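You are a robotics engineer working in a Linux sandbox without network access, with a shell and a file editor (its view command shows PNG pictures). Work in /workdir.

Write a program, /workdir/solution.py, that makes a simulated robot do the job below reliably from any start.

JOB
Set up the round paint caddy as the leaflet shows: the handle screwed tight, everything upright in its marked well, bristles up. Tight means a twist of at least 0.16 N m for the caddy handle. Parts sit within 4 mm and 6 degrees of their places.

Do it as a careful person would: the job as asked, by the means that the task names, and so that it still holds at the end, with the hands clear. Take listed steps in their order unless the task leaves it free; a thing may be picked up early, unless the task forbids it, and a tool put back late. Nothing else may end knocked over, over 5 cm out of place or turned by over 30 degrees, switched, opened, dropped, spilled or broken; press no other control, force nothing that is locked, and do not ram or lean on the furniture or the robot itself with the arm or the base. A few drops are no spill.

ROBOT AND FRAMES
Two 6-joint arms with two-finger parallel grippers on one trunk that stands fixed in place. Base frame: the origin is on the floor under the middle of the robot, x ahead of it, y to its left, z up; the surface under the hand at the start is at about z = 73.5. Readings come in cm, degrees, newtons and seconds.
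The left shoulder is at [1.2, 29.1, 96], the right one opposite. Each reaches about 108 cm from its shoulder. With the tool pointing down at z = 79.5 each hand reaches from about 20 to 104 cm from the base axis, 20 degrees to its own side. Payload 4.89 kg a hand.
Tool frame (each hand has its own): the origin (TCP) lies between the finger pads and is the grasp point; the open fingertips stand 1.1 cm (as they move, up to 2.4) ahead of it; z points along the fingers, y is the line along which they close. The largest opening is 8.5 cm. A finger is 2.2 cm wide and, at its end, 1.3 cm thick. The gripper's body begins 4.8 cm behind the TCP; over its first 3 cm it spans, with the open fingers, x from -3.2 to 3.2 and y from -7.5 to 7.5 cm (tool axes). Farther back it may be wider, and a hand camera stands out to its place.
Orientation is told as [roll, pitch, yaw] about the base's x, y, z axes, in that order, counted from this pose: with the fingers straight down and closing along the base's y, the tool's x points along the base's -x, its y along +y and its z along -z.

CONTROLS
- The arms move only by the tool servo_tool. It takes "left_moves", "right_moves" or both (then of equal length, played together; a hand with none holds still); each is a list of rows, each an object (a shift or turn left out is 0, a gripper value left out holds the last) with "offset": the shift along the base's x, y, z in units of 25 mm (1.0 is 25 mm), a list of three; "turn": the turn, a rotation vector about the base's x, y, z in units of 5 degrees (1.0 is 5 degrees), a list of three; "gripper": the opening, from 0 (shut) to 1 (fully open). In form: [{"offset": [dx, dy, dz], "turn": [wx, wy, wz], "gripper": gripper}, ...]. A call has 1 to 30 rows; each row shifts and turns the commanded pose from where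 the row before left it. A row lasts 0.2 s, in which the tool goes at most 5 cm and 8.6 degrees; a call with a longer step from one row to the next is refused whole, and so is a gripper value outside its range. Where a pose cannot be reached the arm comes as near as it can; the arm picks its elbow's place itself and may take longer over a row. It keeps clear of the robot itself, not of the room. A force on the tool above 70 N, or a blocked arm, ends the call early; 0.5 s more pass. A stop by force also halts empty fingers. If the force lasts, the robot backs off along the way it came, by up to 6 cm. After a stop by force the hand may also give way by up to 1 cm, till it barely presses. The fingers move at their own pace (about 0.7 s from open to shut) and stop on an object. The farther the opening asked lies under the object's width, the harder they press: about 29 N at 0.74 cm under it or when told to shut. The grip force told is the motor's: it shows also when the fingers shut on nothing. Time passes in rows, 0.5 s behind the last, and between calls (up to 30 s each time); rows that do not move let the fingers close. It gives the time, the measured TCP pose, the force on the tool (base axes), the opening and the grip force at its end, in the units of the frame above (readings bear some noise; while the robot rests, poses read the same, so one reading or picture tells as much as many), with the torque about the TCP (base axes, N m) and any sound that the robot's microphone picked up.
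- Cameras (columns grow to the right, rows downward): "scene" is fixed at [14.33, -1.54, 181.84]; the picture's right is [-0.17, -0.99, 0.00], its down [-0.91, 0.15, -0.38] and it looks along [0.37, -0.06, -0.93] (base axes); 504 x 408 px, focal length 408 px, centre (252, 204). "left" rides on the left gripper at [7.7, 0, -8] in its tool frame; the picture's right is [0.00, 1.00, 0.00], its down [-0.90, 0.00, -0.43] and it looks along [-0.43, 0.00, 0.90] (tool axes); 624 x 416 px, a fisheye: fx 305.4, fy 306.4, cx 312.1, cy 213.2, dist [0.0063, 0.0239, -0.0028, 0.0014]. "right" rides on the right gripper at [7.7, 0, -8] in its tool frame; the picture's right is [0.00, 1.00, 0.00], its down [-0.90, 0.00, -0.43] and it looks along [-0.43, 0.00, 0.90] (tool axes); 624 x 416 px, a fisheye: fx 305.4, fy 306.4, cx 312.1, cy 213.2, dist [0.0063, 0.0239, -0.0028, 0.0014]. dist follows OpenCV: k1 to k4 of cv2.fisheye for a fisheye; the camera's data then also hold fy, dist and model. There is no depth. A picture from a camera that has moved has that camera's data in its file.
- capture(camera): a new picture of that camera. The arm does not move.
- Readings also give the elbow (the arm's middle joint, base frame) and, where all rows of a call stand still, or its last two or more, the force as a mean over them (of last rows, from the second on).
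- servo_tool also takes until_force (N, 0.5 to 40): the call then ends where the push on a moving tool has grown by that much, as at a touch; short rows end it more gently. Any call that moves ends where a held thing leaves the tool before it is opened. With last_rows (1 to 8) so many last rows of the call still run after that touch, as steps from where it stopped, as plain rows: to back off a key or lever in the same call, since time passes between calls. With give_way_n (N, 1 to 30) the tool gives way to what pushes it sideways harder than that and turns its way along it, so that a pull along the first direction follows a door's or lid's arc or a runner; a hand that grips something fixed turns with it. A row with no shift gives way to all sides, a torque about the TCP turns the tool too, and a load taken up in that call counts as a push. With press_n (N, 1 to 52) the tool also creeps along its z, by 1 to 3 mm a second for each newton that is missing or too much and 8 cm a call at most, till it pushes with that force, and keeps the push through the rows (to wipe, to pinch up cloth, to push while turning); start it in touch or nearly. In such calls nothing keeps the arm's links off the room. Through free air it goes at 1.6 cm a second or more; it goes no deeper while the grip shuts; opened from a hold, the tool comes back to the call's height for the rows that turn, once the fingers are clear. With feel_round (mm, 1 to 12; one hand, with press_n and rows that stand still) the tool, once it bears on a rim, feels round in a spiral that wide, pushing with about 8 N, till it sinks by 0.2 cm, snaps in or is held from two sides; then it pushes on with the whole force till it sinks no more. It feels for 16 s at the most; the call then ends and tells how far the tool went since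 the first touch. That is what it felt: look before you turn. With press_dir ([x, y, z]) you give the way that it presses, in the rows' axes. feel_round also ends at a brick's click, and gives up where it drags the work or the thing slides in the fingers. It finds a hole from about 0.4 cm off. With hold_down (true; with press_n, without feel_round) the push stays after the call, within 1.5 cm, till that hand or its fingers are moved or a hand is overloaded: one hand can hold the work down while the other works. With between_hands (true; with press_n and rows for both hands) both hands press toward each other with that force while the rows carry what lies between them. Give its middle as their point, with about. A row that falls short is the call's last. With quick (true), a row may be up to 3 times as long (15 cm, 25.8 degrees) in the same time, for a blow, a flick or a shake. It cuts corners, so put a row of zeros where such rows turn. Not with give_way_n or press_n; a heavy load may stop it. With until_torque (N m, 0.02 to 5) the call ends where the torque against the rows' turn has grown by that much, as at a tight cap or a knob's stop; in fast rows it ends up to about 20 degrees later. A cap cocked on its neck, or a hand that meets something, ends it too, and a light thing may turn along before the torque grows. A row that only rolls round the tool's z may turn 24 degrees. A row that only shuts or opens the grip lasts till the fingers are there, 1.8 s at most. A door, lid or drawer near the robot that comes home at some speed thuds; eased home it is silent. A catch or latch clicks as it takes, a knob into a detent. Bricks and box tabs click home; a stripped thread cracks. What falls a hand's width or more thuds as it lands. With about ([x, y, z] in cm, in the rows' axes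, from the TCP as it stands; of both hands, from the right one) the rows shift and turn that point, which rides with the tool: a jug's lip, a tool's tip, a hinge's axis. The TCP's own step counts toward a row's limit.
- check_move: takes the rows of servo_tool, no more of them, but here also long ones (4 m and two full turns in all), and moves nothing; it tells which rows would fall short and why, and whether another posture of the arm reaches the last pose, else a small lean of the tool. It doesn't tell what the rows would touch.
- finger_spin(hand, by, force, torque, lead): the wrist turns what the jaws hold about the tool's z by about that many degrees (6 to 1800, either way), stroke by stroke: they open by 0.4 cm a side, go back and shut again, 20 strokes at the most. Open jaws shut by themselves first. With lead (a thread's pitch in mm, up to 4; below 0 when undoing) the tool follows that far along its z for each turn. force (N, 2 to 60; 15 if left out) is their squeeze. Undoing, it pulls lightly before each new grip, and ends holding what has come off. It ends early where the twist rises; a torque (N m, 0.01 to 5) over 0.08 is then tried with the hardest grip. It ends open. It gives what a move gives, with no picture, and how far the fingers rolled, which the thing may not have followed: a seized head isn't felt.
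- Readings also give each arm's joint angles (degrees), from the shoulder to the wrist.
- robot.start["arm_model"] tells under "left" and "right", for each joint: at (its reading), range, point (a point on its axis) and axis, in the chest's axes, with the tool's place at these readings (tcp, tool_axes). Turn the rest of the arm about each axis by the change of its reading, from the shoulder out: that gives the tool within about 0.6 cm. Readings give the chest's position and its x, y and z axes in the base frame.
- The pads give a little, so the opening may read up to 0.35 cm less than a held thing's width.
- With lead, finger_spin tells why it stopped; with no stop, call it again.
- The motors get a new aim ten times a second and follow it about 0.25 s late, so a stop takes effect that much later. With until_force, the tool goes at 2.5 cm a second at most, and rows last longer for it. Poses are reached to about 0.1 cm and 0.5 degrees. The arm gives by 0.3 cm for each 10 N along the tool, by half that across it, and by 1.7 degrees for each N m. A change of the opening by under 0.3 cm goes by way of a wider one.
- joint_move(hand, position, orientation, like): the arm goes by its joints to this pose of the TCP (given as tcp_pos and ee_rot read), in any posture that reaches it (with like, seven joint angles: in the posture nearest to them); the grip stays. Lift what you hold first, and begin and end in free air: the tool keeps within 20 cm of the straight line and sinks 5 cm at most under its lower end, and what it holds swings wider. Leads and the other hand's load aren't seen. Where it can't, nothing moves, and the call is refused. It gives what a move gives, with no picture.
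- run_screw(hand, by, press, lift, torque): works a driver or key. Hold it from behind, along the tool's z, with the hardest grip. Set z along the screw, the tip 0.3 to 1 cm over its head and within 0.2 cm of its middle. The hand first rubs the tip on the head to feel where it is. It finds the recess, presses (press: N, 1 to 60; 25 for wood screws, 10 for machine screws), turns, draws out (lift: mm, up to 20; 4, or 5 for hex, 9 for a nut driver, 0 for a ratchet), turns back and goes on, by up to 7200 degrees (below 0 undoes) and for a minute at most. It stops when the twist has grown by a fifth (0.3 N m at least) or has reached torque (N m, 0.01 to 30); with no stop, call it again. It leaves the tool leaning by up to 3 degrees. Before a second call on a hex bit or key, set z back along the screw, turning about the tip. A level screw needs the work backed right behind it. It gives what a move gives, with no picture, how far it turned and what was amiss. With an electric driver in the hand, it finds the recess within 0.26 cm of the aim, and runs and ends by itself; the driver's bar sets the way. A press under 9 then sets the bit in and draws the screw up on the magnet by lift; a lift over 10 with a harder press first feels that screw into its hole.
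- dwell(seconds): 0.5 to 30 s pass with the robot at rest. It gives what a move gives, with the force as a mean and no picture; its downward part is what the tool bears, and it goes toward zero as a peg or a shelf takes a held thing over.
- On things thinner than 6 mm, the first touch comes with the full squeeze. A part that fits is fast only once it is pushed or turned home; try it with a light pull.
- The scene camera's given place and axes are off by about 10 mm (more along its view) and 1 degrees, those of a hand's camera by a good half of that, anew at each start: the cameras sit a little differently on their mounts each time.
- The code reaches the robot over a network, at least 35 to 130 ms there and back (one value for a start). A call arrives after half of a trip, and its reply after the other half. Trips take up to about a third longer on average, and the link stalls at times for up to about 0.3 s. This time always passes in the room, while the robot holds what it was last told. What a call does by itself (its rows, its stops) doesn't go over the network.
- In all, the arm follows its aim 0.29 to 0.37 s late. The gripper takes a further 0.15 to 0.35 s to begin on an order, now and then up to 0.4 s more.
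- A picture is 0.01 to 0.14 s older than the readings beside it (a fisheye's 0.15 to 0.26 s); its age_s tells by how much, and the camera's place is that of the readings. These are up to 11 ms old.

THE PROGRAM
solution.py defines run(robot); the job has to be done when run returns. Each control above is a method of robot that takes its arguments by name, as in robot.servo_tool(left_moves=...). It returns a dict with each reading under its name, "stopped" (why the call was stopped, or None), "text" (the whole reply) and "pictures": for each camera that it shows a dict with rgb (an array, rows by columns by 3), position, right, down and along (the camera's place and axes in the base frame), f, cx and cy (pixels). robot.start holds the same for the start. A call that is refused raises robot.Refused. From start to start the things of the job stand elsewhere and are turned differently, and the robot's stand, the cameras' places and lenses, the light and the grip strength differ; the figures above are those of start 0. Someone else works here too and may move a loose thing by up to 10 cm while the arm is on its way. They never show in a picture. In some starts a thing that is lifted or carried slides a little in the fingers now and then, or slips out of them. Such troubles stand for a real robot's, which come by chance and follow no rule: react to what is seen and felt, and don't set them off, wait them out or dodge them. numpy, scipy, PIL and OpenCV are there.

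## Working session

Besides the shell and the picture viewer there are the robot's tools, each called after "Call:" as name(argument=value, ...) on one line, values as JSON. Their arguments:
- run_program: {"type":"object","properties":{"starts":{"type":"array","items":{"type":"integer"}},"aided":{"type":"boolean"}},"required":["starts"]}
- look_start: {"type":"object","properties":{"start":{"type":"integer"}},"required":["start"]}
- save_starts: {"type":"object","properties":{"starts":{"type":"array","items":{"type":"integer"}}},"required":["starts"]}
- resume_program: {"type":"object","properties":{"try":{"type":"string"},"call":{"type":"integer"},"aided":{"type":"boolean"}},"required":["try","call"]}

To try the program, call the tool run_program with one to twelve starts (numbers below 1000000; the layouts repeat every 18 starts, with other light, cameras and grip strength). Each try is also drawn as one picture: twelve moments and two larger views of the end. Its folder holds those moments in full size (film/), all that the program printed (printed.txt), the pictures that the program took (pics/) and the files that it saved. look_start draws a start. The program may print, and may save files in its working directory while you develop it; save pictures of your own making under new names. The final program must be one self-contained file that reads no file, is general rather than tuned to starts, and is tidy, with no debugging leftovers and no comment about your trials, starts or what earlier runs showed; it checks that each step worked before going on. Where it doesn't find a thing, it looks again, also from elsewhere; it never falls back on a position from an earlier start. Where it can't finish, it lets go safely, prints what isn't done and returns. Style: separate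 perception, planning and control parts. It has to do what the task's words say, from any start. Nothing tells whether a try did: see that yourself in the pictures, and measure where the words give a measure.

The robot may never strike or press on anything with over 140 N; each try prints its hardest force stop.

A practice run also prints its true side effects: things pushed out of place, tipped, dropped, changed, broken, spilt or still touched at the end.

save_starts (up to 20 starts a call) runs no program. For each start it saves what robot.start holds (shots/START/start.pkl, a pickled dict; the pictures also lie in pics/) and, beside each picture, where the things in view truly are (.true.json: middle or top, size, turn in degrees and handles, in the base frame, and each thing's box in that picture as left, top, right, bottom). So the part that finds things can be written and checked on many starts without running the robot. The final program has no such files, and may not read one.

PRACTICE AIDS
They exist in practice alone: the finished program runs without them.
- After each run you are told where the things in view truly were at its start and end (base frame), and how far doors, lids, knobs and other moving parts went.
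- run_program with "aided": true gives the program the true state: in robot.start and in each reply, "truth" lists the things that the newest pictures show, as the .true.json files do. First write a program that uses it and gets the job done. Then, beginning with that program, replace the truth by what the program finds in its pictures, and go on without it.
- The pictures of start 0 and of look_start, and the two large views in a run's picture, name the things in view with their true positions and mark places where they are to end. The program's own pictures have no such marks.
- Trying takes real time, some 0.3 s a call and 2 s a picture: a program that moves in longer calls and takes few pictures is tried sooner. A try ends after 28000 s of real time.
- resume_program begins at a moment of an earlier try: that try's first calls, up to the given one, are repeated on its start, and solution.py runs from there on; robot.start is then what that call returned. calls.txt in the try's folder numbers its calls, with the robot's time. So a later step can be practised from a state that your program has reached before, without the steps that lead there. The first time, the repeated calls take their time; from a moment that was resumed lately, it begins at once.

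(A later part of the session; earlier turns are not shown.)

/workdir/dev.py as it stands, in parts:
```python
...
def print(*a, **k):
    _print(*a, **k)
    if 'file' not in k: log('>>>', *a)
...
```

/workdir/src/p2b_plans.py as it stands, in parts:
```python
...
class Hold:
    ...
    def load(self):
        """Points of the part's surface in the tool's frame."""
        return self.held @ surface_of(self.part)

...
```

```bash
cd /workdir; cat src/p4*.py; cat dev.py; cat chaos.py; cat off.py
```

```text
# ======================================================================================
# The job
# ======================================================================================

OVERVIEWS = (((-4, 27, 36), 0, 84), ((-24, 20, 32), 0, 58), ((-22, 42, 34), 0, 62))
CLOSE_UPS = (((-11, 0, 20), 0, 60), ((-8, -10, 24), 60, 58), ((-8, 10, 24), -60, 58))
MOST_LEAN = 2.6                     # of a brush in its well; with more, its middle is near 4 mm from its place


def survey_poses(hand, caddy, sights):
    """Tool poses for sights that are given for the left camera: its place from the caddy, its yaw and its dip."""
    mirror = np.array([1.0, SIDE[hand], 1.0])
    for offset, yaw, dip in sights:
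        tool = camera_pose(caddy.place + offset * mirror, yaw * SIDE[hand], dip)
        inward = unit((BASE_AXIS * mirror - tool.place) * (1.0, 1.0, 0.0)) * np.sign(posture(hand, tool).stretch - 50.0)
        nearer = (tool.shifted(inward * distance) for distance in np.arange(0.0, 20.0, 2.0))
        yield from [tool for tool in nearer if strain(hand, tool) < np.inf][:1]


def first_look(body):
    """Finds the caddy and the table from above the things. Gives the scene and the pictures."""
    for arm in body.arms.values():
        arm.move(arm.aim.at_height(max(arm.aim.place[2], 107.0)), parked(arm.hand), opening=FULL_OPENING)
    arm, views = body.arms["left"], []
    for place in ((52, 8, 114), (52, -14, 114), (46, 26, 116), (58, -2, 120)):
        arm.move(camera_pose(place, 0, 68))
        views.append(arm.look())
        caddy, match = spot_caddy(views[-1:], (42, -35), (98, 35))
        if match > 0.5:
            for tool in survey_poses("left", caddy, OVERVIEWS):
                arm.move(tool)
                views.append(arm.look())
            corner, contrast = find_corner(views, caddy)
            if contrast > 0.08:
                return Scene(corner, caddy), views
    raise Trouble("the caddy and the table's edges cannot be made out")


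def survey(body):
    """Looks at the table with both hands, calibrates their cameras on the caddy and finds the parts."""
    scene, views = first_look(body)
    worker = Worker(body, scene)
    for count, (hand, sights) in enumerate((("left", CLOSE_UPS), ("right", OVERVIEWS[::-1] + CLOSE_UPS)), 1):
        arm = worker.arms[hand]
        worker.park(worker.other(arm))
        for tool in survey_poses(hand, scene.caddy, sights):
            if worker.way(arm, tool, FULL_OPENING):
                worker.travel(arm, tool)
                views.append(arm.look())
        scene.caddy, share = fit_caddy(views, scene.caddy, calibrate=HANDS[:count], reaches=(20, 14, 8, 5, 3, 2))
    if share < 0.6:
        raise Trouble("the caddy does not look the same in all pictures")
    scene.corner = find_corner([view for view in views if view.hand == "left"], scene.caddy)[0]
    views = [worker.balance(view) for view in views]
    find_missing(scene, views)
    recheck(scene, views)
    scene.note_rest()
    return worker


def seek(worker, part):
    """Looks for a missing part around where it was last, then over the whole table. Gives whether it was found."""
    scene = worker.scene
    places = [scene.corner @ (16.0, y, 3.0) for y in (-60.0, -88.0, -32.0, -108.0, -12.0)]
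    last = scene.loose[part] @ (Z * part.height / 2) if part in scene.loose else worker.lost_at.get(part)
    if last is not None:
        near = np.r_[last[:2], TABLE_Z + 3.0]
        places = [near] + sorted(places, key=lambda place: length(place - near))
    for place, distance in [(place, 30.0) for place in places] + [(place, 24.0) for place in places[:2]]:
        views = worker.look_around(place, 4, distance)
        if part is not HANDLE and sits_well(scene, views, part):
            scene.note_seated(part)
        else:
            recheck(scene, views)
            find_missing(scene, views, part.kind, place)
        if part not in scene.missing:
            return True
    return False


def transfer(worker, part):
    """Takes a part, and seats it or sets it down where it can be taken better."""
    plan = plan_transfer(worker.scene, part)
    if not plan:
        worker.scene.doubt(part)
        raise Trouble(f"no hand can take the {part.name} where it is")
    pick, resting = plan
    worker.pick(pick)
    arm = worker.arms[pick.hand]
    if resting:
        worker.set_down(arm, resting)
    elif part is HANDLE:
        worker.screw_in(arm)
    else:
        worker.seat(worker.pass_over(arm) if part.is_brush else arm)


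def install(worker, part):
    """Brings one part to its place, whatever happens to it on the way. What has gone missing is sought first,
    since it may stand in the hand's way."""
    scene, not_found = worker.scene, set()
    for _ in range(20):
        if part in scene.seated or part in not_found:
            break
        lost = [other for other in PARTS if other in scene.missing - not_found]
        try:
            if not lost:
                transfer(worker, part)
            elif not seek(worker, lost[0]):
                not_found.add(lost[0])
        except Trouble as trouble:
            print(f"Trying again: {trouble}.")
            empty_hands(worker)
    if part not in scene.seated:
        raise Trouble(f"the {part.name} {'cannot be found' if part in not_found else 'cannot be put in its place'}")


def empty_hands(worker):
    for arm in worker.arms.values():
        if arm.hold:
            worker.park(worker.other(arm))
            worker.put_away(arm)


def inspect(worker):
    """Looks the caddy over from several sides. Parts that do not sit in their wells are doubted, and brushes that
    lean are straightened. Gives whether all was well."""
    scene = worker.scene
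    views = worker.look_around(scene.caddy.place + 3.0 * Z, 5, 32.0)
    poses = {part: seat_fit(scene, views, part) for part in PARTS[1:]}
    for part, pose in poses.items():
        if not in_seat(scene, part, pose):
            scene.doubt(part)
    leaning = [part for part in BRUSHES if part in scene.seated and angle_between(poses[part].z, Z) > MOST_LEAN]
    for part in leaning:
        try:
            worker.straighten(part, poses[part])
        except Trouble as trouble:
            print(f"Straightening: {trouble}.")
    return not leaning and not scene.missing


def run(robot):
    body, worker = Body(robot), None
    try:
        worker = survey(body)
        for _ in range(5):
            for part in PARTS:
                install(worker, part)
            if inspect(worker):
                break
    except Trouble as trouble:
        print(f"Giving up: {trouble}.")
    if worker:
        try:
            empty_hands(worker)
            for arm in body.arms.values():
                worker.park(arm)
        except Trouble as trouble:
            print(f"The hands could not be parked: {trouble}.")
    undone = [part.name for part in PARTS if not worker or part not in worker.scene.seated]
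    print(f"Not done: {', '.join(undone)}." if undone else "The caddy is set up.")


import resource, pickle, sys, time, traceback
np.set_printoptions(precision=2, suppress=True, linewidth=200)
LOG = open('log.txt', 'w'); VIEWS = []; STATE = {'n': 0}
def log(*a):
    print(f"[{STATE['n']}]", *a, file=LOG); LOG.flush()
def pk(p): return None if p is None else (p.place, p.axes)
def truth_of(part):
    return next((t for t in STATE.get('truth', []) if all(w in t['name'] for w in part.name.split())), None)
def tr(part):
    t = truth_of(part); return '' if not t else f"TRUE {t['centre']} tilt {t['tilt']} yaw {t['yaw']}"
def rd(arm):
    return f"{arm.hand[0]} {arm.tool.place} {arm.reading('ee_rot')} F{arm.reading('wrist_force')} o{arm.opening}"
def wrap(owner, name, after=None, before=None):
    f = getattr(owner, name) if not isinstance(owner, dict) else owner[name]
    def g(*a, **k):
        if before: before(*a, **k)
        r = f(*a, **k)
        if after: after(r, *a, **k)
        return r
    owner.__setitem__(name, g) if isinstance(owner, dict) else setattr(owner, name, g)
G = globals()
def _call(r, body, control, **k):
    STATE['n'] += 1; STATE['body'] = body
    if body.state['clock'] > STATE.get('t0', 0) + STATE.get('limit', 2400): raise SystemError('too long')
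    if 'truth' in body.state: STATE['truth'] = body.state['truth']
    snd = [l for l in body.state['text'].split('\n') if 'sound' in l.lower() or 'hear' in l.lower()]
    if r or snd or control == 'finger_spin':
        hand = k.get('hand') or ('left' if 'left_moves' in k else 'right')
        log('  stop', control, str(r)[:70], snd, rd(body.arms[hand]), {q: body.state[q] for q in body.state if 'roll' in q} if control == 'finger_spin' else '')
wrap(Body, 'call', _call)
def dump(): pickle.dump(dict(mounts={h: a.mount for h, a in STATE['body'].arms.items()}, views=VIEWS), open('log.pkl', 'wb'))
def _look(view, arm):
    STATE['n'] += 1; w = STATE.get('worker'); sc = w and w.scene
    view.index = len(VIEWS); VIEWS.append(dict(tag=sys._getframe(3).f_code.co_name, n=STATE['n'], hand=view.hand, tool=pk(view.tool), opening=view.opening, gain=view.gain, truth=STATE.get('truth'),
        picture=dict(position=view.nominal.place, right=view.nominal.x, down=view.nominal.y, along=view.nominal.z, f=view.focal[0], fy=view.focal[1], cx=view.centre[0], cy=view.centre[1], dist=view.distortion),
        holds={h: (a.hold.part.name, pk(a.hold.held), pk(a.tool)) for h, a in arm.body.arms.items() if a.hold}, other=(pk(arm.body.arms[OTHER[arm.hand]].tool), arm.body.arms[OTHER[arm.hand]].opening),
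        scene=sc and dict(corner=pk(sc.corner), caddy=pk(sc.caddy), rails=[(pk(r.pose), r.half) for r in sc.rails], loose={p.name: pk(q) for p, q in sc.loose.items()}, seated=[p.name for p in sc.seated], missing=[p.name for p in sc.missing])))
    dump()
wrap(View, 'balance', lambda r, v, c: hasattr(v, 'index') and VIEWS[v.index].update(gain=v.gain))
wrap(Arm, 'look', _look)
wrap(Worker, '__init__', lambda r, w, *a: STATE.update(worker=w))
def ix(views): return 'v' + ','.join(str(v.index) for v in views)
def mid(part, pose): return pose @ (Z * part.height / 2)
wrap(G, 'plan_transfer', lambda r, sc, p: r and log('PLAN', p.name, r[0].hand, 'lean %.0f cost %.1f' % (angle_between(r[0].held.z, -Z), r[0].cost), 'relay %s' % r[1].place if r[1] else '', 't', STATE['body'].state['clock'], 'cpu %.0f mem %d' % (time.process_time(), resource.getrusage(0).ru_maxrss / 1000), time.strftime('%H:%M')))
wrap(G, 'refit', lambda r, views, part, *a: STATE['q'].update({part: 'q %.2f' % r[1]}))
def _recheck(r, sc, views, wanted=None):
    log(' recheck', ix(views), 'missing', [p.name for p in sc.missing], *(() if not wanted else (mid(wanted, sc.loose[wanted]), 'moved', sc.loose[wanted].place - STATE['was'], STATE['q'][wanted], tr(wanted))))
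wrap(G, 'recheck', _recheck, lambda sc, views, wanted=None: STATE.update(was=wanted and sc.loose[wanted].place))
wrap(G, 'support', lambda r, views, part, pose, share, bl: STATE.setdefault('q', {}).update({part: 'sh %.2f pr %.2f' % (share, presence(views, part, pose, bl))}))
wrap(G, 'find_missing', lambda r, sc, views, *a: log(' find_missing', ix(views), 'missing', [p.name for p in sc.missing], {p.name: (mid(p, sc.loose[p]).round(1).tolist(), round(sc.loose[p].z[2], 2)) for p in STATE['miss'] if p not in sc.missing and len(STATE['miss']) < 12}), lambda sc, *a: STATE.update(miss=set(sc.missing)))
wrap(G, 'fit_caddy', lambda r, views, caddy, *a, **k: (r[1] < 0.9 or len(views) > 1 or length(r[0].place - caddy.place) > 0.15) and log(' caddy', ix(views), r[0].place[:2], '%.2f' % bearing(r[0].x), 'share %.2f' % r[1]))
def _held(r, views, part, tool, held, slack, blockers=None):
    log('  held', ix(views), slack if blockers is not None else 'LOCATE', 'foot', r[0].place, 'd', r[0].place - held.place, 'swing %.1f' % turn_vector(turn_onto(held.z, r[0].z))[1], 'share %.2f' % r[1], 'mid', mid(part, tool @ held), mid(part, tool @ r[0]), tr(part))
wrap(Imprint, 'differs', lambda r, *a: r and log('  SLID'))
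wrap(G, 'locate_held', _held)
wrap(G, 'sinkage', lambda r, v, p, pose, bl: log('  sinkage', ix([v]), r, STATE['q'][p], mid(p, pose), tr(p)))
wrap(G, 'seat_fit', lambda r, sc, views, p: log(' seat', p.name, ix(views), r and (r.place - (sc.caddy @ seat_of(p)).place, 'lean %.1f' % angle_between(r.z, Z)), STATE['q'][p], mid(p, sc.caddy @ seat_of(p)), tr(p)))
wrap(Worker, 'lower', lambda r, w, arm, seat, depth: log(' lower left %.2f' % r, 'err', arm.tool @ arm.hold.held.place - seat @ arm.hold.held.place, rd(arm)))
wrap(Worker, 'close_on', lambda r, w, arm, hold: log(' grip', rd(arm), 'width %.2f' % hold.width, 'err', hold.tool.inverse() @ arm.tool.place))
for _n in ('show_load', 'put_away', 'screw_in', 'find_caddy', 'pass_over', 'set_down', 'straighten'):
    wrap(Worker, _n, None, lambda *a, _n=_n: log(_n.upper()))
_print = print
def print(*a, **k):
    _print(*a, **k)
    if 'file' not in k: log('>>>', *a)
_run = run
def run(robot):
    try: _run(robot)
    except BaseException: log(traceback.format_exc()); raise
    finally:
        log('END t', STATE['body'].state['clock'], 'cpu %.0f' % time.process_time())
        dump()

# practice only: lets things fall on purpose, to exercise the recoveries
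BYNAME = {p.name: p for p in PARTS}
import random
_travel = Worker.travel; DROPS = {}
def travel(self, arm, goal, opening=None):
    if arm.hold and arm.hold.part.name in TO_DROP and arm.hold.part not in DROPS and length(goal.place - arm.aim.place) > 5:
        part = arm.hold.part; DROPS[part] = 1
        way = self.way(arm, goal, arm.opening)
        if way:
            corners = [b for a, b in zip([arm.aim] + way, way) if not same_pose(a, b)]
            rows = [row for g in corners for row in arm.rows_to(g, 2.5) + [{}]]
            k = RNG.randint(1, max(2, int(len(rows) * REACH))); rows = [dict(r) for r in rows[:k + 6]] + [{} for _ in range(8)]; rows = rows[:30]; k = min(k, 24)
            rows[k]['gripper'] = min(1.0, (arm.opening + 1.0) / 8.5); rows[k + 4]['gripper'] = 0.0
            arm.body.call('servo_tool', **{arm.hand + '_moves': rows[:30]}); arm.aim = arm.tool; arm.grip(0.0)
            log('DROP', part.name, 'row', k, rd(arm)); self.check_load(arm)
    return _travel(self, arm, goal, opening)
Worker.travel = travel
def _run(robot):
    global RNG, TO_DROP
    RNG = random.Random(int(robot.start['left_tcp_pos'][0] * 100) + SEED); STATE['limit'] = 3000
    w = survey(Body(robot)); parts = ORDER(RNG); TO_DROP = [p.name for p in parts]
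    for p in parts:
        try: install(w, p); log('RESULT ok', p.name)
        except Trouble as t:
            log('RESULT FAIL', p.name, t, tr(p)); print('FAIL', p.name, t); empty_hands(w)
            if p in w.scene.missing: w.scene.forget(p)
    for a in w.arms.values(): w.park(a)
"""offline helpers"""
import glob,pickle,lay,vz,sys
src=''.join(open(f).read() for f in sorted(glob.glob('/workdir/src/p[0-2]*.py')))
exec(compile(src,'src','exec'))
np.set_printoptions(precision=2, suppress=True, linewidth=160)
def load(run):
    d=pickle.load(open(run+'/log.pkl','rb')); V=[]
    for v in d['views']:
        m=d['mounts'][v['hand']] if 'mounts' in d else v['mount']
        w=View(v['picture'],v['hand'],Pose(*v['tool']),v['opening'],m); w.tag=v['tag']; w.gain=v['gain']; w.extra=v.get('extra'); V.append(w)
    d['V']=V; d['start']=int(run.split('start')[1].strip('/')); d['T']=lay.things(d['start']%18)
    if 'caddy' in d: d['caddy']=Pose(*d['caddy'])
    return d
def true_pose(T,part):
    t=next(t for k,t in T.items() if all(w in k for w in part.name.split()))
    if part.is_brush:
        a=heading(t['yaw']-90); return Pose(np.array(t['centre'])-8.4*a,axes_from(a,np.cross(a,Z)))
    return Pose(t['centre'][:2]+[TABLE_Z])
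def crop(view,c,size,res=0.05,up=Z):
    cam=view.camera().place; n=unit(cam-c); u=unit(np.cross(up,n)); w=np.cross(u,n)
    a,b=np.meshgrid(np.arange(-size[0]/2,size[0]/2,res),np.arange(-size[1]/2,size[1]/2,res))
    m=view.project(c+a[...,None]*u+b[...,None]*w).astype(np.float32)
    return cv2.remap(view.rgb.astype(np.uint8),m[...,0],m[...,1],cv2.INTER_CUBIC)
SURV=sorted(glob.glob('/workdir/runs/010_*'))+['/workdir/runs/009_start1']
def prep(d):
    d['corner'],d['contrast']=find_corner([v for v in d['V'][:7]],d['caddy'])
    pts=table_points(d['corner'],d['caddy'],1.5); bl=[rod(d['caddy'].place,d['caddy'].place-4.4*Z,13.2)]
    for v in d['V']:
        c=table_colour(v,pts,bl)
        last=c if c is not None else last; v.balance(last)
    d['P']={p:true_pose(d['T'],p) for p in PARTS}
    return d
def blockers_of(d,but=None):
    return [rod(d['caddy'].place,d['caddy'].place-4.4*Z,13.2)]+[s.moved(P) for p,P in d['P'].items() if p is not but for s in p.solids()]
CORN={}
def true_scene(L):
    T=lay.things(L); c=T['round paint caddy']; caddy=caddy_pose(*c['centre'][:2],c['yaw'])
    corner=Pose(pickle.load(open('/workdir/corners.pkl','rb'))[L])
    sc=Scene(corner,caddy)
    for p in PARTS: sc.note(p,true_pose(T,p))
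    sc.note_rest(); return sc
BYNAME={p.name:p for p in PARTS}
class Run:
    """runs >= 012: R=Run('runs/012_start0'); R.view(i), R.scene(i), R.file(i), R.hold(i,hand)"""
    def __init__(s,run):
        s.d=pickle.load(open(run+'/log.pkl','rb')); s.F=[f for f in sorted(glob.glob(run+'/pics/*.png'),key=lambda f:int(f.split('/')[-1].split('_')[0])) if '/000_' not in f]; s.V=s.d['views']
    def file(s,i): return s.F[i]
    def view(s,i):
        v=s.V[i]; pic=dict(v['picture'],rgb=cv2.imread(s.F[i])[...,::-1].copy()); o=Pose(*v['other'][0])
        w=View(pic,v['hand'],Pose(*v['tool']),v['opening'],s.d['mounts'][v['hand']],[q.moved(o) for q in hand_solids(v['other'][1])]); w.gain=v['gain']; w.index=i; return w
    def scene(s,i):
        e=s.V[i]['scene']; sc=Scene(Pose(*e['corner']),Pose(*e['caddy'])); sc.loose={BYNAME[k]:Pose(*q) for k,q in e['loose'].items()}
        sc.seated={BYNAME[k] for k in e['seated']}; sc.missing={BYNAME[k] for k in e['missing']}; sc.rails=[Solid(Pose(*a),b) for a,b in e['rails']]; return sc
    def hold(s,i,hand):
        n,h,t=s.V[i]['holds'][hand]; t=Pose(*t); return Hold(hand,BYNAME[n],t@Pose(*h),t)
```

```bash
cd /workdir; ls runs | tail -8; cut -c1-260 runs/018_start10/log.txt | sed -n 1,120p
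```

```text
016_start9
017_start0
017_start5
018_start10
018_start11
018_start12
018_start5
018_start8
[23]  caddy v0,1,2,3,4,5,6 [65.57  4.63] 5.49 share 0.99
[42]  caddy v0,1,2,3,4,5,6,7,8,9,10,11,12 [65.59  4.61] 5.52 share 0.99
[42]  find_missing v0,1,2,3,4,5,6,7,8,9,10,11,12 missing [] {}
[42]  recheck v0,1,2,3,4,5,6,7,8,9,10,11,12 missing []
[42] PLAN caddy handle right lean 0 cost 0.5  t 62.6 cpu 21 mem 308 17:13
[45]  recheck v13 missing [] [ 56.64 -14.13  79.1 ] moved [0.   0.04 0.  ] q 0.62 TRUE [56.6, -14.2, 79.1] tilt 0 yaw 54.0
[51]  grip r [ 56.64 -14.16  83.88] [ 0.   0.2 15.2] F[-0.4  0.6  0.9] o3.53 width 3.52 err [ 0.   -0.03  0.02]
[54] SCREW_IN
[56] DROP caddy handle row 4 r [61.08 -4.75 91.61] [ 0.   0.2 17.9] F[0.2 0.  0.2] o0.0
[56] >>> Trying again: the caddy handle slipped out of the fingers.
[68]  recheck v15,16,17,18 missing ['caddy handle']
[68]  find_missing v15,16,17,18 missing [] {'caddy handle': ([56.5, -14.1, 79.1], np.float64(1.0))}
[68] PLAN caddy handle right lean 0 cost 0.5  t 121.5 cpu 23 mem 308 17:14
[71]  recheck v19 missing [] [ 56.56 -14.11  79.1 ] moved [0.02 0.04 0.  ] q 0.60 TRUE [56.5, -14.2, 79.1] tilt 0 yaw 65.0
[76]  grip r [ 56.53 -14.16  83.87] [-0.1 -0.4 15.3] F[ 0.2 -0.9  0.9] o3.52 width 3.52 err [ 0.04 -0.04  0.03]
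[79] SCREW_IN
[87]   stop servo_tool stopped in row 17 (right hand): the force on the tool changed by as mu [] r [65.59  4.47 88.77] [ 0.1 -0.3 20.8] F[ 0.3 -0.1 -0.6] o3.52 
[88]   stop servo_tool stopped in row 5 (right hand): the force on the tool changed by as muc [] r [65.59  4.47 88.77] [ 0.1 -0.3 20.8] F[1.5 0.4 0.6] o3.52 
[88]  lower left 0.50 err [-0.01 -0.07  0.5 ] r [65.59  4.47 88.77] [ 0.1 -0.3 20.8] F[1.5 0.4 0.6] o3.52
[91]   stop finger_spin None [] r [65.56  4.46 88.51] [   0.2    0.2 -118.6] F[ 0.3  0.3 -0.1] o5.14 {'fingers rolled': 1040.0}
[92]   stop finger_spin the twist at the wrist rose to the torque asked for [] r [65.6   4.51 88.45] [ 0.5 -0.2 25.6] F[ 0.1 -0.1 -0.2] o5.11 {'fingers rolled': 380.0}
[93] RESULT ok caddy handle
[93] PLAN mixing beaker left lean 0 cost 0.6  t 276.1 cpu 24 mem 308 17:17
[97]  recheck v23 missing [] [62.17 31.8  76.3 ] moved [-0.1  -0.19  0.  ] q 0.79 TRUE [62.2, 31.7, 76.3] tilt 0 yaw -102.0
[102]  grip l [62.17 31.77 79.28] [-0.1  0.  -0.1] F[-0.4  0.3  0. ] o4.83 width 4.94 err [-0.   -0.03 -0.08]
[107] DROP mixing beaker row 4 l [65.6  24.8  87.47] [ 0.2  0.  -4.1] F[-0.1 -0.2  0. ] o0.01
[107] >>> Trying again: the mixing beaker slipped out of the fingers.
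[119]  seat mixing beaker v25,26,27,28 None sh 0.52 pr 0.00 [71.96 11.5  77.5 ] TRUE [63.1, 20.6, 76.0] tilt 89 yaw -175.0
[119]  recheck v25,26,27,28 missing ['mixing beaker']
[119]  find_missing v25,26,27,28 missing [] {'mixing beaker': ([63.1, 20.6, 76.1], np.float64(0.02))}
[119] PLAN mixing beaker left lean 90 cost 7.4 relay [ 52.47 -16.02  73.5 ] t 321.2 cpu 27 mem 308 17:18
[123]  recheck v29 missing [] [63.09 20.69 76.11] moved [-0.06  0.08  0.  ] q 0.71 TRUE [63.1, 20.6, 76.0] tilt 89 yaw -175.0
[127]  grip l [62.97 19.24 76.75] [ 14.5  -1.5 -87.1] F[0.6 1.2 0.3] o4.8 width 4.94 err [ 0.05 -0.04 -0.04]
[130] SET_DOWN
[134]   stop servo_tool stopped in row 23 (left hand): the force on the tool changed by as muc [] l [ 51.74 -15.85  77.77] [ 32.7 -89.9 -47.8] F[0.4 1.  0.8] o4.8 
[136] >>> Trying again: the left hand was stopped: the arm fell short.
[136] PLAN mixing beaker left lean 0 cost 0.6  t 360.7 cpu 29 mem 308 17:18
[139]  recheck v32 missing [] [ 52.51 -15.95  76.3 ] moved [0.04 0.07 0.  ] q 0.66 TRUE [52.5, -16.0, 76.3] tilt 0 yaw -60.0
[146]  grip l [ 52.51 -15.94  79.17] [  0.3   0.1 -44.9] F[-0.4 -0.4 -1.2] o4.79 width 4.94 err [0.01 0.   0.03]
[155]  lower left 0.01 err [ 0.03 -0.03  0.01] l [71.99 11.42 80.38] [  0.   -0.1 -13.2] F[-0.1  0.4 -0.7] o4.79
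[161]  seat mixing beaker v36 (array([0.08, 0.04, 0.  ]), 'lean 0.0') sh 0.83 pr 0.99 [71.98 11.44 77.5 ] TRUE [72.1, 11.4, 77.5] tilt 0 yaw -28.0
[161] RESULT ok mixing beaker
[161] PLAN gold glitter right lean 0 cost 0.5  t 404.9 cpu 30 mem 308 17:19
[165]  recheck v37 missing [] [ 56.32 -35.09  79.3 ] moved [-0.07 -0.09  0.  ] q 0.78 TRUE [56.4, -35.1, 79.3] tilt 0 yaw 6.0
[169]  grip r [ 56.27 -35.12  80.79] [-0.1  0.  -0.2] F[ 0.7 -0.2  0.4] o3.42 width 3.36 err [ 0.05 -0.03  0.01]
[173]   stop servo_tool None ['heard: thud'] r [ 58.4  -21.92  94.08] [0.  0.  7.5] F[-0.4 -0.5  0.1] o0.0 
[174] DROP gold glitter row 8 r [ 58.4  -21.92  94.08] [0.  0.  7.5] F[ 0.3  0.2 -0.4] o0.0
[174] >>> Trying again: the gold glitter slipped out of the fingers.
[186]  seat gold glitter v39,40,41,42 None sh 0.24 pr 0.00 [61.39 -3.84 80.5 ] TRUE [49.8, -38.7, 75.2] tilt 90 yaw 149.0
[186]  recheck v39,40,41,42 missing ['gold glitter']
[186]  find_missing v39,40,41,42 missing [] {'gold glitter': ([49.8, -38.6, 75.2], np.float64(0.0))}
[186] PLAN gold glitter right lean 90 cost 3.6 relay [ 52.47 -16.02  73.5 ] t 447.9 cpu 33 mem 308 17:20
[190]  recheck v43 missing [] [ 49.86 -38.6   75.18] moved [0.04 0.01 0.  ] q 0.76 TRUE [49.8, -38.7, 75.2] tilt 90 yaw 149.0
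[198]  grip r [ 49.64 -38.98  75.87] [  -0.1    0.  -120.3] F[ 0.3 -0.1  0.6] o3.45 width 3.36 err [ 0.06  0.   -0.05]
[201] SET_DOWN
[203] >>> Trying again: the right hand was stopped: the arm fell short.
[203] PUT_AWAY
[203] SET_DOWN
[204] >>> Setting down: the right hand was stopped: the arm fell short.
[204] SET_DOWN
[205] >>> Setting down: the right hand was stopped: the arm fell short.
[205] SET_DOWN
[206] >>> Setting down: the right hand was stopped: the arm fell short.
[206] Traceback (most recent call last):
  File "solution.py", line 2261, in run
    try: _run(robot)
         ~~~~^^^^^^^
  File "solution.py", line 2291, in _run
    try: install(w, p); log('RESULT ok', p.name)
         ~~~~~~~^^^^^^
  File "solution.py", line 2137, in install
    transfer(worker, part)
    ~~~~~~~~^^^^^^^^^^^^^^
  File "solution.py", line 2112, in transfer
    plan = plan_transfer(worker.scene, part)
  File "solution.py", line 2210, in g
    r = f(*a, **k)
  File "solution.py", line 1584, in plan_transfer
    pick = plan_pick(scene, part)
  File "solution.py", line 1533, in plan_pick
    return (plan_passing if part.is_brush else plan_direct)(scene, part, limit)
           ~~~~~~~~~~~~~~~~~~~~~~~~~~~~~~~~~~~~~~~~~~~~~~~~^^^^^^^^^^^^^^^^^^^^
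  File "solution.py", line 1466, in plan_direct
    for pick in pick_options(scene, part, hand, GRIP_HEIGHTS[part.kind], leans):
                ~~~~~~~~~~~~^^^^^^^^^^^^^^^^^^^^^^^^^^^^^^^^^^^^^^^^^^^^^^^^^^^
  File "solution.py", line 1430, in pick_options
    pose, others = scene.loose[part], scene.parts([part])
                   ~~~~~~~~~~~^^^^^^
KeyError: Part(name='gold glitter', kind='glitter', well_angle=239.0, well_radius=1.81, profile=((1.55, 0.0, 'gold'), (1.68, 0.2, 'gold'), (1.68, 7.4, 'gold'), (1.36, 8.0, 'gold'), (1.36, 10.1, 'green'), (1.3, 10.2, 'green'), (0.45, 10.21, 'green'), (0.22, 11.

[206] END t 492.2 cpu 34
```

```bash
cd /workdir; cut -c1-250 runs/018_start12/log.txt | sed -n 1,140p; cat sv.sh; cat ed.py
```

```text
[23]  caddy v0,1,2,3,4,5,6 [66.17  9.31] 90.56 share 0.99
[42]  caddy v0,1,2,3,4,5,6,7,8,9,10,11,12 [66.15  9.27] 90.52 share 0.99
[42]  find_missing v0,1,2,3,4,5,6,7,8,9,10,11,12 missing [] {}
[42]  recheck v0,1,2,3,4,5,6,7,8,9,10,11,12 missing []
[42] PLAN caddy handle left lean 0 cost 0.5  t 61.7 cpu 21 mem 323 17:13
[46]  recheck v13 missing [] [ 51.49 -19.09  79.1 ] moved [-0.01  0.03  0.  ] q 0.63 TRUE [51.5, -19.1, 79.1] tilt 0 yaw -65.0
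[51]  grip l [ 51.47 -19.07  83.85] [ -0.4   0.  -45. ] F[ 0.8 -0.1  0.1] o3.51 width 3.52 err [ 0.03 -0.    0.05]
[54] SCREW_IN
[55]   stop servo_tool None ['heard: thud, thud, thud'] l [ 53.25 -16.1   94.6 ] [ -0.2   0.3 -41.6] F[-1.4 -0.5 -0.8] o0.0 
[56] DROP caddy handle row 3 l [ 53.25 -16.1   94.6 ] [ -0.2   0.3 -41.6] F[ 0.4 -0.6 -0.6] o0.0
[56] >>> Trying again: the caddy handle slipped out of the fingers.
[69]  recheck v15,16,17,18 missing ['caddy handle']
[69]  find_missing v15,16,17,18 missing ['caddy handle'] {}
[81]  recheck v19,20,21,22 missing ['caddy handle']
[81]  find_missing v19,20,21,22 missing ['caddy handle'] {}
[93]  recheck v23,24,25,26 missing ['caddy handle']
[93]  find_missing v23,24,25,26 missing ['caddy handle'] {}
[106]  recheck v27,28,29,30 missing ['caddy handle']
[106]  find_missing v27,28,29,30 missing ['caddy handle'] {}
[118]  recheck v31,32,33,34 missing ['caddy handle']
[118]  find_missing v31,32,33,34 missing ['caddy handle'] {}
[130]  recheck v35,36,37,38 missing ['caddy handle']
[130]  find_missing v35,36,37,38 missing ['caddy handle'] {}
[143]  recheck v39,40,41,42 missing ['caddy handle']
[143]  find_missing v39,40,41,42 missing ['caddy handle'] {}
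[155]  recheck v43,44,45,46 missing ['caddy handle']
[155]  find_missing v43,44,45,46 missing ['caddy handle'] {}
[155] RESULT FAIL caddy handle the caddy handle cannot be found TRUE [73.1, -13.8, 1.7] tilt 90 yaw -101.0
[155] >>> FAIL caddy handle the caddy handle cannot be found
[155] PLAN mixing beaker left lean 0 cost 0.6  t 290.9 cpu 45 mem 323 17:17
[159]  recheck v47 missing [] [64.6  33.79 76.3 ] moved [-0.07 -0.06  0.  ] q 0.70 TRUE [64.6, 33.9, 76.3] tilt 0 yaw -19.0
[164]  grip l [64.57 33.79 79.13] [0.1 0.1 0.2] F[-1.  0.  0.] o4.85 width 4.94 err [ 0.03 -0.    0.07]
[169] DROP mixing beaker row 3 l [62.51 26.22 86.24] [ 0.   0.2 -7.4] F[-0.3  0.8  0.3] o0.0
[169] >>> Trying again: the mixing beaker slipped out of the fingers.
[181]  seat mixing beaker v49,50,51,52 None sh 0.72 pr 0.00 [59.79 16.2  77.5 ] TRUE [58.1, 39.7, 75.9] tilt 89 yaw 56.0
[181]  recheck v49,50,51,52 missing ['mixing beaker']
[181]  find_missing v49,50,51,52 missing [] {'mixing beaker': ([58.1, 39.6, 76.1], np.float64(0.01))}
[181] >>> Trying again: no hand can take the mixing beaker where it is.
[193]  seat mixing beaker v53,54,55,56 None sh 0.22 pr 0.00 [59.79 16.2  77.5 ] TRUE [58.1, 39.7, 75.9] tilt 89 yaw 56.0
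[193]  recheck v53,54,55,56 missing []
[193]  find_missing v53,54,55,56 missing [] {}
[193] >>> Trying again: no hand can take the mixing beaker where it is.
[205]  seat mixing beaker v57,58,59,60 None sh 0.20 pr 0.00 [59.79 16.2  77.5 ] TRUE [58.1, 39.7, 75.9] tilt 89 yaw 56.0
[205]  recheck v57,58,59,60 missing []
[205]  find_missing v57,58,59,60 missing [] {}
[205] >>> Trying again: no hand can take the mixing beaker where it is.
[217]  seat mixing beaker v61,62,63,64 None sh 0.23 pr 0.00 [59.79 16.2  77.5 ] TRUE [58.1, 39.7, 75.9] tilt 89 yaw 56.0
[217]  recheck v61,62,63,64 missing []
[217]  find_missing v61,62,63,64 missing [] {}
[217] >>> Trying again: no hand can take the mixing beaker where it is.
[229]  seat mixing beaker v65,66,67,68 None sh 0.25 pr 0.00 [59.79 16.2  77.5 ] TRUE [58.1, 39.7, 75.9] tilt 89 yaw 56.0
[229]  recheck v65,66,67,68 missing []
[229]  find_missing v65,66,67,68 missing [] {}
[229] >>> Trying again: no hand can take the mixing beaker where it is.
[241]  seat mixing beaker v69,70,71,72 None sh 0.22 pr 0.00 [59.79 16.2  77.5 ] TRUE [58.1, 39.7, 75.9] tilt 89 yaw 56.0
[241]  recheck v69,70,71,72 missing []
[241]  find_missing v69,70,71,72 missing [] {}
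[241] >>> Trying again: no hand can take the mixing beaker where it is.
[253]  seat mixing beaker v73,74,75,76 None sh 0.22 pr 0.00 [59.79 16.2  77.5 ] TRUE [58.1, 39.7, 75.9] tilt 89 yaw 56.0
[253]  recheck v73,74,75,76 missing []
[253]  find_missing v73,74,75,76 missing [] {}
[253] >>> Trying again: no hand can take the mixing beaker where it is.
[265]  seat mixing beaker v77,78,79,80 None sh 0.21 pr 0.00 [59.79 16.2  77.5 ] TRUE [58.1, 39.7, 75.9] tilt 89 yaw 56.0
[265]  recheck v77,78,79,80 missing []
[265]  find_missing v77,78,79,80 missing [] {}
[265] >>> Trying again: no hand can take the mixing beaker where it is.
[277]  seat mixing beaker v81,82,83,84 None sh 0.22 pr 0.00 [59.79 16.2  77.5 ] TRUE [58.1, 39.7, 75.9] tilt 89 yaw 56.0
[277]  recheck v81,82,83,84 missing []
[277]  find_missing v81,82,83,84 missing [] {}
[277] >>> Trying again: no hand can take the mixing beaker where it is.
[289]  seat mixing beaker v85,86,87,88 None sh 0.22 pr 0.00 [59.79 16.2  77.5 ] TRUE [58.1, 39.7, 75.9] tilt 89 yaw 56.0
[289]  recheck v85,86,87,88 missing []
[289]  find_missing v85,86,87,88 missing [] {}
[289] RESULT FAIL mixing beaker the mixing beaker cannot be put in its place TRUE [58.1, 39.7, 75.9] tilt 89 yaw 56.0
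[289] >>> FAIL mixing beaker the mixing beaker cannot be put in its place
[289] PLAN gold glitter right lean 0 cost 0.5  t 518.8 cpu 58 mem 323 17:21
[293]  recheck v89 missing [] [ 64.16 -28.55  79.3 ] moved [-0.03 -0.04  0.  ] q 0.77 TRUE [64.1, -28.5, 79.3] tilt 0 yaw 172.0
[300]  grip r [ 64.24 -28.53  80.8 ] [-0.2  0.3  0.4] F[0.4 0.3 0.2] o3.47 width 3.36 err [-0.08  0.02 -0.  ]
[305] DROP gold glitter row 5 r [ 67.78 -16.48  87.87] [ 0.1  0.4 11.2] F[-0.3  0.4  0.8] o0.0
[305] >>> Trying again: the gold glitter slipped out of the fingers.
[317]  seat gold glitter v91,92,93,94 None sh 0.30 pr 0.00 [74.25  4.5  80.5 ] TRUE [64.2, -34.8, 75.2] tilt 90 yaw 179.0
[317]  recheck v91,92,93,94 missing ['gold glitter']
[317]  find_missing v91,92,93,94 missing ['gold glitter'] {}
[329]  seat gold glitter v95,96,97,98 None sh 0.15 pr 0.00 [74.25  4.5  80.5 ] TRUE [64.2, -34.8, 75.2] tilt 90 yaw 179.0
[329]  recheck v95,96,97,98 missing ['gold glitter']
[329]  find_missing v95,96,97,98 missing ['gold glitter'] {}
[341]  seat gold glitter v99,100,101,102 None sh 0.33 pr 0.00 [74.25  4.5  80.5 ] TRUE [64.2, -34.8, 75.2] tilt 90 yaw 179.0
[341]  recheck v99,100,101,102 missing ['gold glitter']
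[341]  find_missing v99,100,101,102 missing ['gold glitter'] {}
[354]  seat gold glitter v103,104,105,106 None sh 0.26 pr 0.00 [74.25  4.5  80.5 ] TRUE [64.2, -34.8, 75.2] tilt 90 yaw 179.0
[354]  recheck v103,104,105,106 missing ['gold glitter']
[354]  find_missing v103,104,105,106 missing ['gold glitter'] {}
[366]  seat gold glitter v107,108,109,110 None sh 0.27 pr 0.00 [74.25  4.5  80.5 ] TRUE [64.2, -34.8, 75.2] tilt 90 yaw 179.0
[366]  recheck v107,108,109,110 missing ['gold glitter']
[366]  find_missing v107,108,109,110 missing ['gold glitter'] {}
[378]  seat gold glitter v111,112,113,114 None sh 0.00 pr 0.00 [74.25  4.5  80.5 ] TRUE [64.2, -34.8, 75.2] tilt 90 yaw 179.0
[378]  recheck v111,112,113,114 missing ['gold glitter']
[378]  find_missing v111,112,113,114 missing ['gold glitter'] {}
[391]  seat gold glitter v115,116,117,118 None sh 0.24 pr 0.00 [74.25  4.5  80.5 ] TRUE [64.2, -34.8, 75.2] tilt 90 yaw 179.0
[391]  recheck v115,116,117,118 missing ['gold glitter']
[391]  find_missing v115,116,117,118 missing ['gold glitter'] {}
[403]  seat gold glitter v119,120,121,122 None sh 0.12 pr 0.00 [74.25  4.5  80.5 ] TRUE [64.2, -34.8, 75.2] tilt 90 yaw 179.0
[403]  recheck v119,120,121,122 missing ['gold glitter']
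[403]  find_missing v119,120,121,122 missing ['gold glitter'] {}
[403] RESULT FAIL gold glitter the gold glitter cannot be found TRUE [64.2, -34.8, 75.2] tilt 90 yaw 179.0
[403] >>> FAIL gold glitter the gold glitter cannot be found
[403] PLAN silver glitter left lean 0 cost 0.5  t 722.1 cpu 79 mem 323 17:25
[407]  recheck v123 missing [] [52.04 38.48 79.3 ] moved [-0.08 -0.06  0.  ] q 0.71 TRUE [52.0, 38.5, 79.3] tilt 0 yaw 71.0
[411]  grip l [52.11 38.49 80.85] [ 0.2  0.1 14.8] F[-1.4  1.3  2.3] o3.48 width 3.36 err [-0.06 -0.01 -0.05]
[416] DROP silver glitter row 2 l [53.62 35.32 89.01] [ 0.3 -0.1 12.3] F[ 0.3 -0.2  0.9] o0.0
[416] >>> Trying again: the silver glitter slipped out of the fingers.
[428]  seat silver glitter v125,126,127,128 None sh 0.37 pr 0.00 [70.63  1.01 80.5 ] TRUE [52.0, 38.5, 79.3] tilt 0 yaw 72.0
[428]  recheck v125,126,127,128 missing ['silver glitter']
[428]  find_missing v125,126,127,128 missing [] {'silver glitter': ([52.0, 38.5, 79.3], np.float64(1.0))}
[428] PLAN silver glitter left lean 0 cost 0.5  t 764.9 cpu 81 mem 323 17:26
[431]  recheck v129 missing [] [51.96 38.5  79.3 ] moved [-0.06  0.03  0.  ] q 0.73 TRUE [52.0, 38.5, 79.3] tilt 0 yaw 72.0
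[439]  grip l [51.86 38.42 80.88] [-0.2  0.  15.3] F[ 0.6 -0.1  0.4] o3.48 width 3.36 err [ 0.12 -0.05 -0.08]
[447]  lower left 0.00 err [0.   0.08 0.  ] l [70.52  1.16 82.08] [ -0.1   0.  -16.1] F[-0.1 -0.1 -1.1] o3.48
[453]  seat silver glitter v133 (array([0.04, 0.1 , 0.  ]), 'lean 0.0') sh 0.80 pr 0.93 [70.63  1.04 80.5 ] TRUE [70.6, 1.1, 80.5] tilt 0 yaw 41.0
[453] RESULT ok silver glitter
[453] PLAN silver metallic left lean 0 cost 0.5  t 806.1 cpu 82 mem 323 17:27
[456]  recheck v134 missing [] [ 62.38 -10.58  78.6 ] moved [-0.    0.02  0.  ] q 0.73 TRUE [62.3, -10.5, 78.6] tilt 0 yaw 57.0
[461]  grip l [ 62.38 -10.53  80.82] [ -0.3   0.2 -29.8] F[-0.3  0.6  0.2] o3.51 width 3.36 err [ 0.03  0.04 -0.02]
[466] DROP silver metallic row 3 l [ 62.5  -10.53  96.68] [  0.    0.3 -29.8] F[ 1.1 -0.1  0. ] o0.01
[466] >>> Trying again: the silver metallic slipped out of the fingers.
[479]  seat silver metallic v136,137,138,139 None sh 0.16 pr 0.00 [75.53  9.38 79.8 ] TRUE [62.4, -10.5, 78.6] tilt 0 yaw 55.0
[479]  recheck v136,137,138,139 missing ['silver metallic']
[479]  find_missing v136,137,138,139 missing [] {'silver metallic': ([62.5, -10.6, 78.6], np.float64(1.0))}
[479] PLAN silver metallic left lean 0 cost 0.5  t 851.0 cpu 85 mem 323 17:27
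[483]  recheck v140 missing [] [ 62.44 -10.58  78.6 ] moved [-0.02  0.03  0.  ] q 0.74 TRUE [62.4, -10.5, 78.6] tilt 0 yaw 55.0
[491]  grip l [ 62.43 -10.55  80.84] [  0.1   0.2 -29.7] F[-0.6  0.8  0.2] o3.44 width 3.36 err [ 0.02  0.02 -0.04]
[502]  lower left 0.13 err [-0.08 -0.06  0.13] l [75.48  9.32 82.17] [ -0.1   0.4 -14.1] F[-0.2 -0.6 -0.9] o3.44
[508]  seat silver metallic v144 (array([-0.06, -0.08,  0.  ]), 'lean 0.0') sh 0.80 pr 0.98 [75.55  9.37 79.8 ] TRUE [75.4, 9.3, 79.8] tilt 0 yaw 70.0
[508] RESULT ok silver metallic
[509] END t 904.1 cpu 86
#!/bin/bash
# sv.sh run ncols scale idx... -> v/a.png
cd /workdir; F=($(ls runs/$1/pics/*.png | grep -v '/000_' | sort -V)); c=$2; s=$3; shift 3; L=""; for i in "$@"; do L="$L ${F[$i]}"; done; python3 vz.py v/a.png $c $s $L
def sub(p,a,b):
    p='/workdir/src/'+p if '/' not in p else p
    import glob; p=glob.glob(p+'*')[0]
    s=open(p).read(); assert s.count(a)==1,(p,s.count(a),a); open(p,'w').write(s.replace(a,b))
def between(p,a,b,new):
    import glob; p=glob.glob('/workdir/src/'+p+'*')[0]; s=open(p).read(); i=s.index(a); j=s.index(b,i) if b else len(s); open(p,'w').write(s[:i]+new+s[j:])
```

```bash
cd /workdir; ls runs/018_start10; sed -n '134,137p;202,207p' runs/018_start10/calls.txt | cut -c1-700; python3 - <<'E'
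import pickle,glob
s=pickle.load(open(sorted(glob.glob('shots/*/start.pkl'))[0],'rb'))
for j in s['arm_model']['left']['joints'] if 'joints' in s['arm_model']['left'] else s['arm_model']['left'].items(): print(j)
E
```

```text
calls.txt
film
film.png
log.pkl
log.txt
pics
printed.txt
solution.py
134 357.6 s servo_tool
135 359.1 s servo_tool
136 360.7 s servo_tool
137 367.1 s servo_tool
202 482.3 s servo_tool
203 486.5 s servo_tool
204 487.7 s servo_tool
205 491.2 s servo_tool
206 492.2 s servo_tool
('at', [20.33, 26.46, 0.0, 75.85, 102.32, 89.99, 20.36])
('range', [[-170.0, 170.0], [-95.0, 112.0], [0.0, 0.0], [2.0, 164.0], [-66.0, 273.0], [-170.0, 170.0], [-175.0, 175.0]])
('point', [[6.0, 42.0, 0.0], [1.21, 29.06, 0.0], [1.21, 29.06, 0.0], [23.51, 34.76, 38.05], [59.43, 21.46, 29.69], [55.01, 9.55, 29.69], [64.39, 6.07, 19.69]])
('axis', [[0.0, 0.0, -1.0], [0.3475, 0.9377, 0.0], [0.0, 0.0, 0.0], [0.3475, 0.9377, 0.0], [-0.3475, -0.9377, 0.0], [0.9377, -0.3475, 0.0002], [-0.0001, 0.0003, 1.0]])
('slides', [False, False, False, False, False, False, False])
('tcp', [64.39, 6.07, 5.49])
('tool_axes', [[-1.0, -0.0004, -0.0001], [-0.0004, 1.0, -0.0003], [0.0001, -0.0003, -1.0]])
```

```bash
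cd /workdir; ./sv.sh 018_start12 2 1 95 96 97 98
```

```text
(no output)
```

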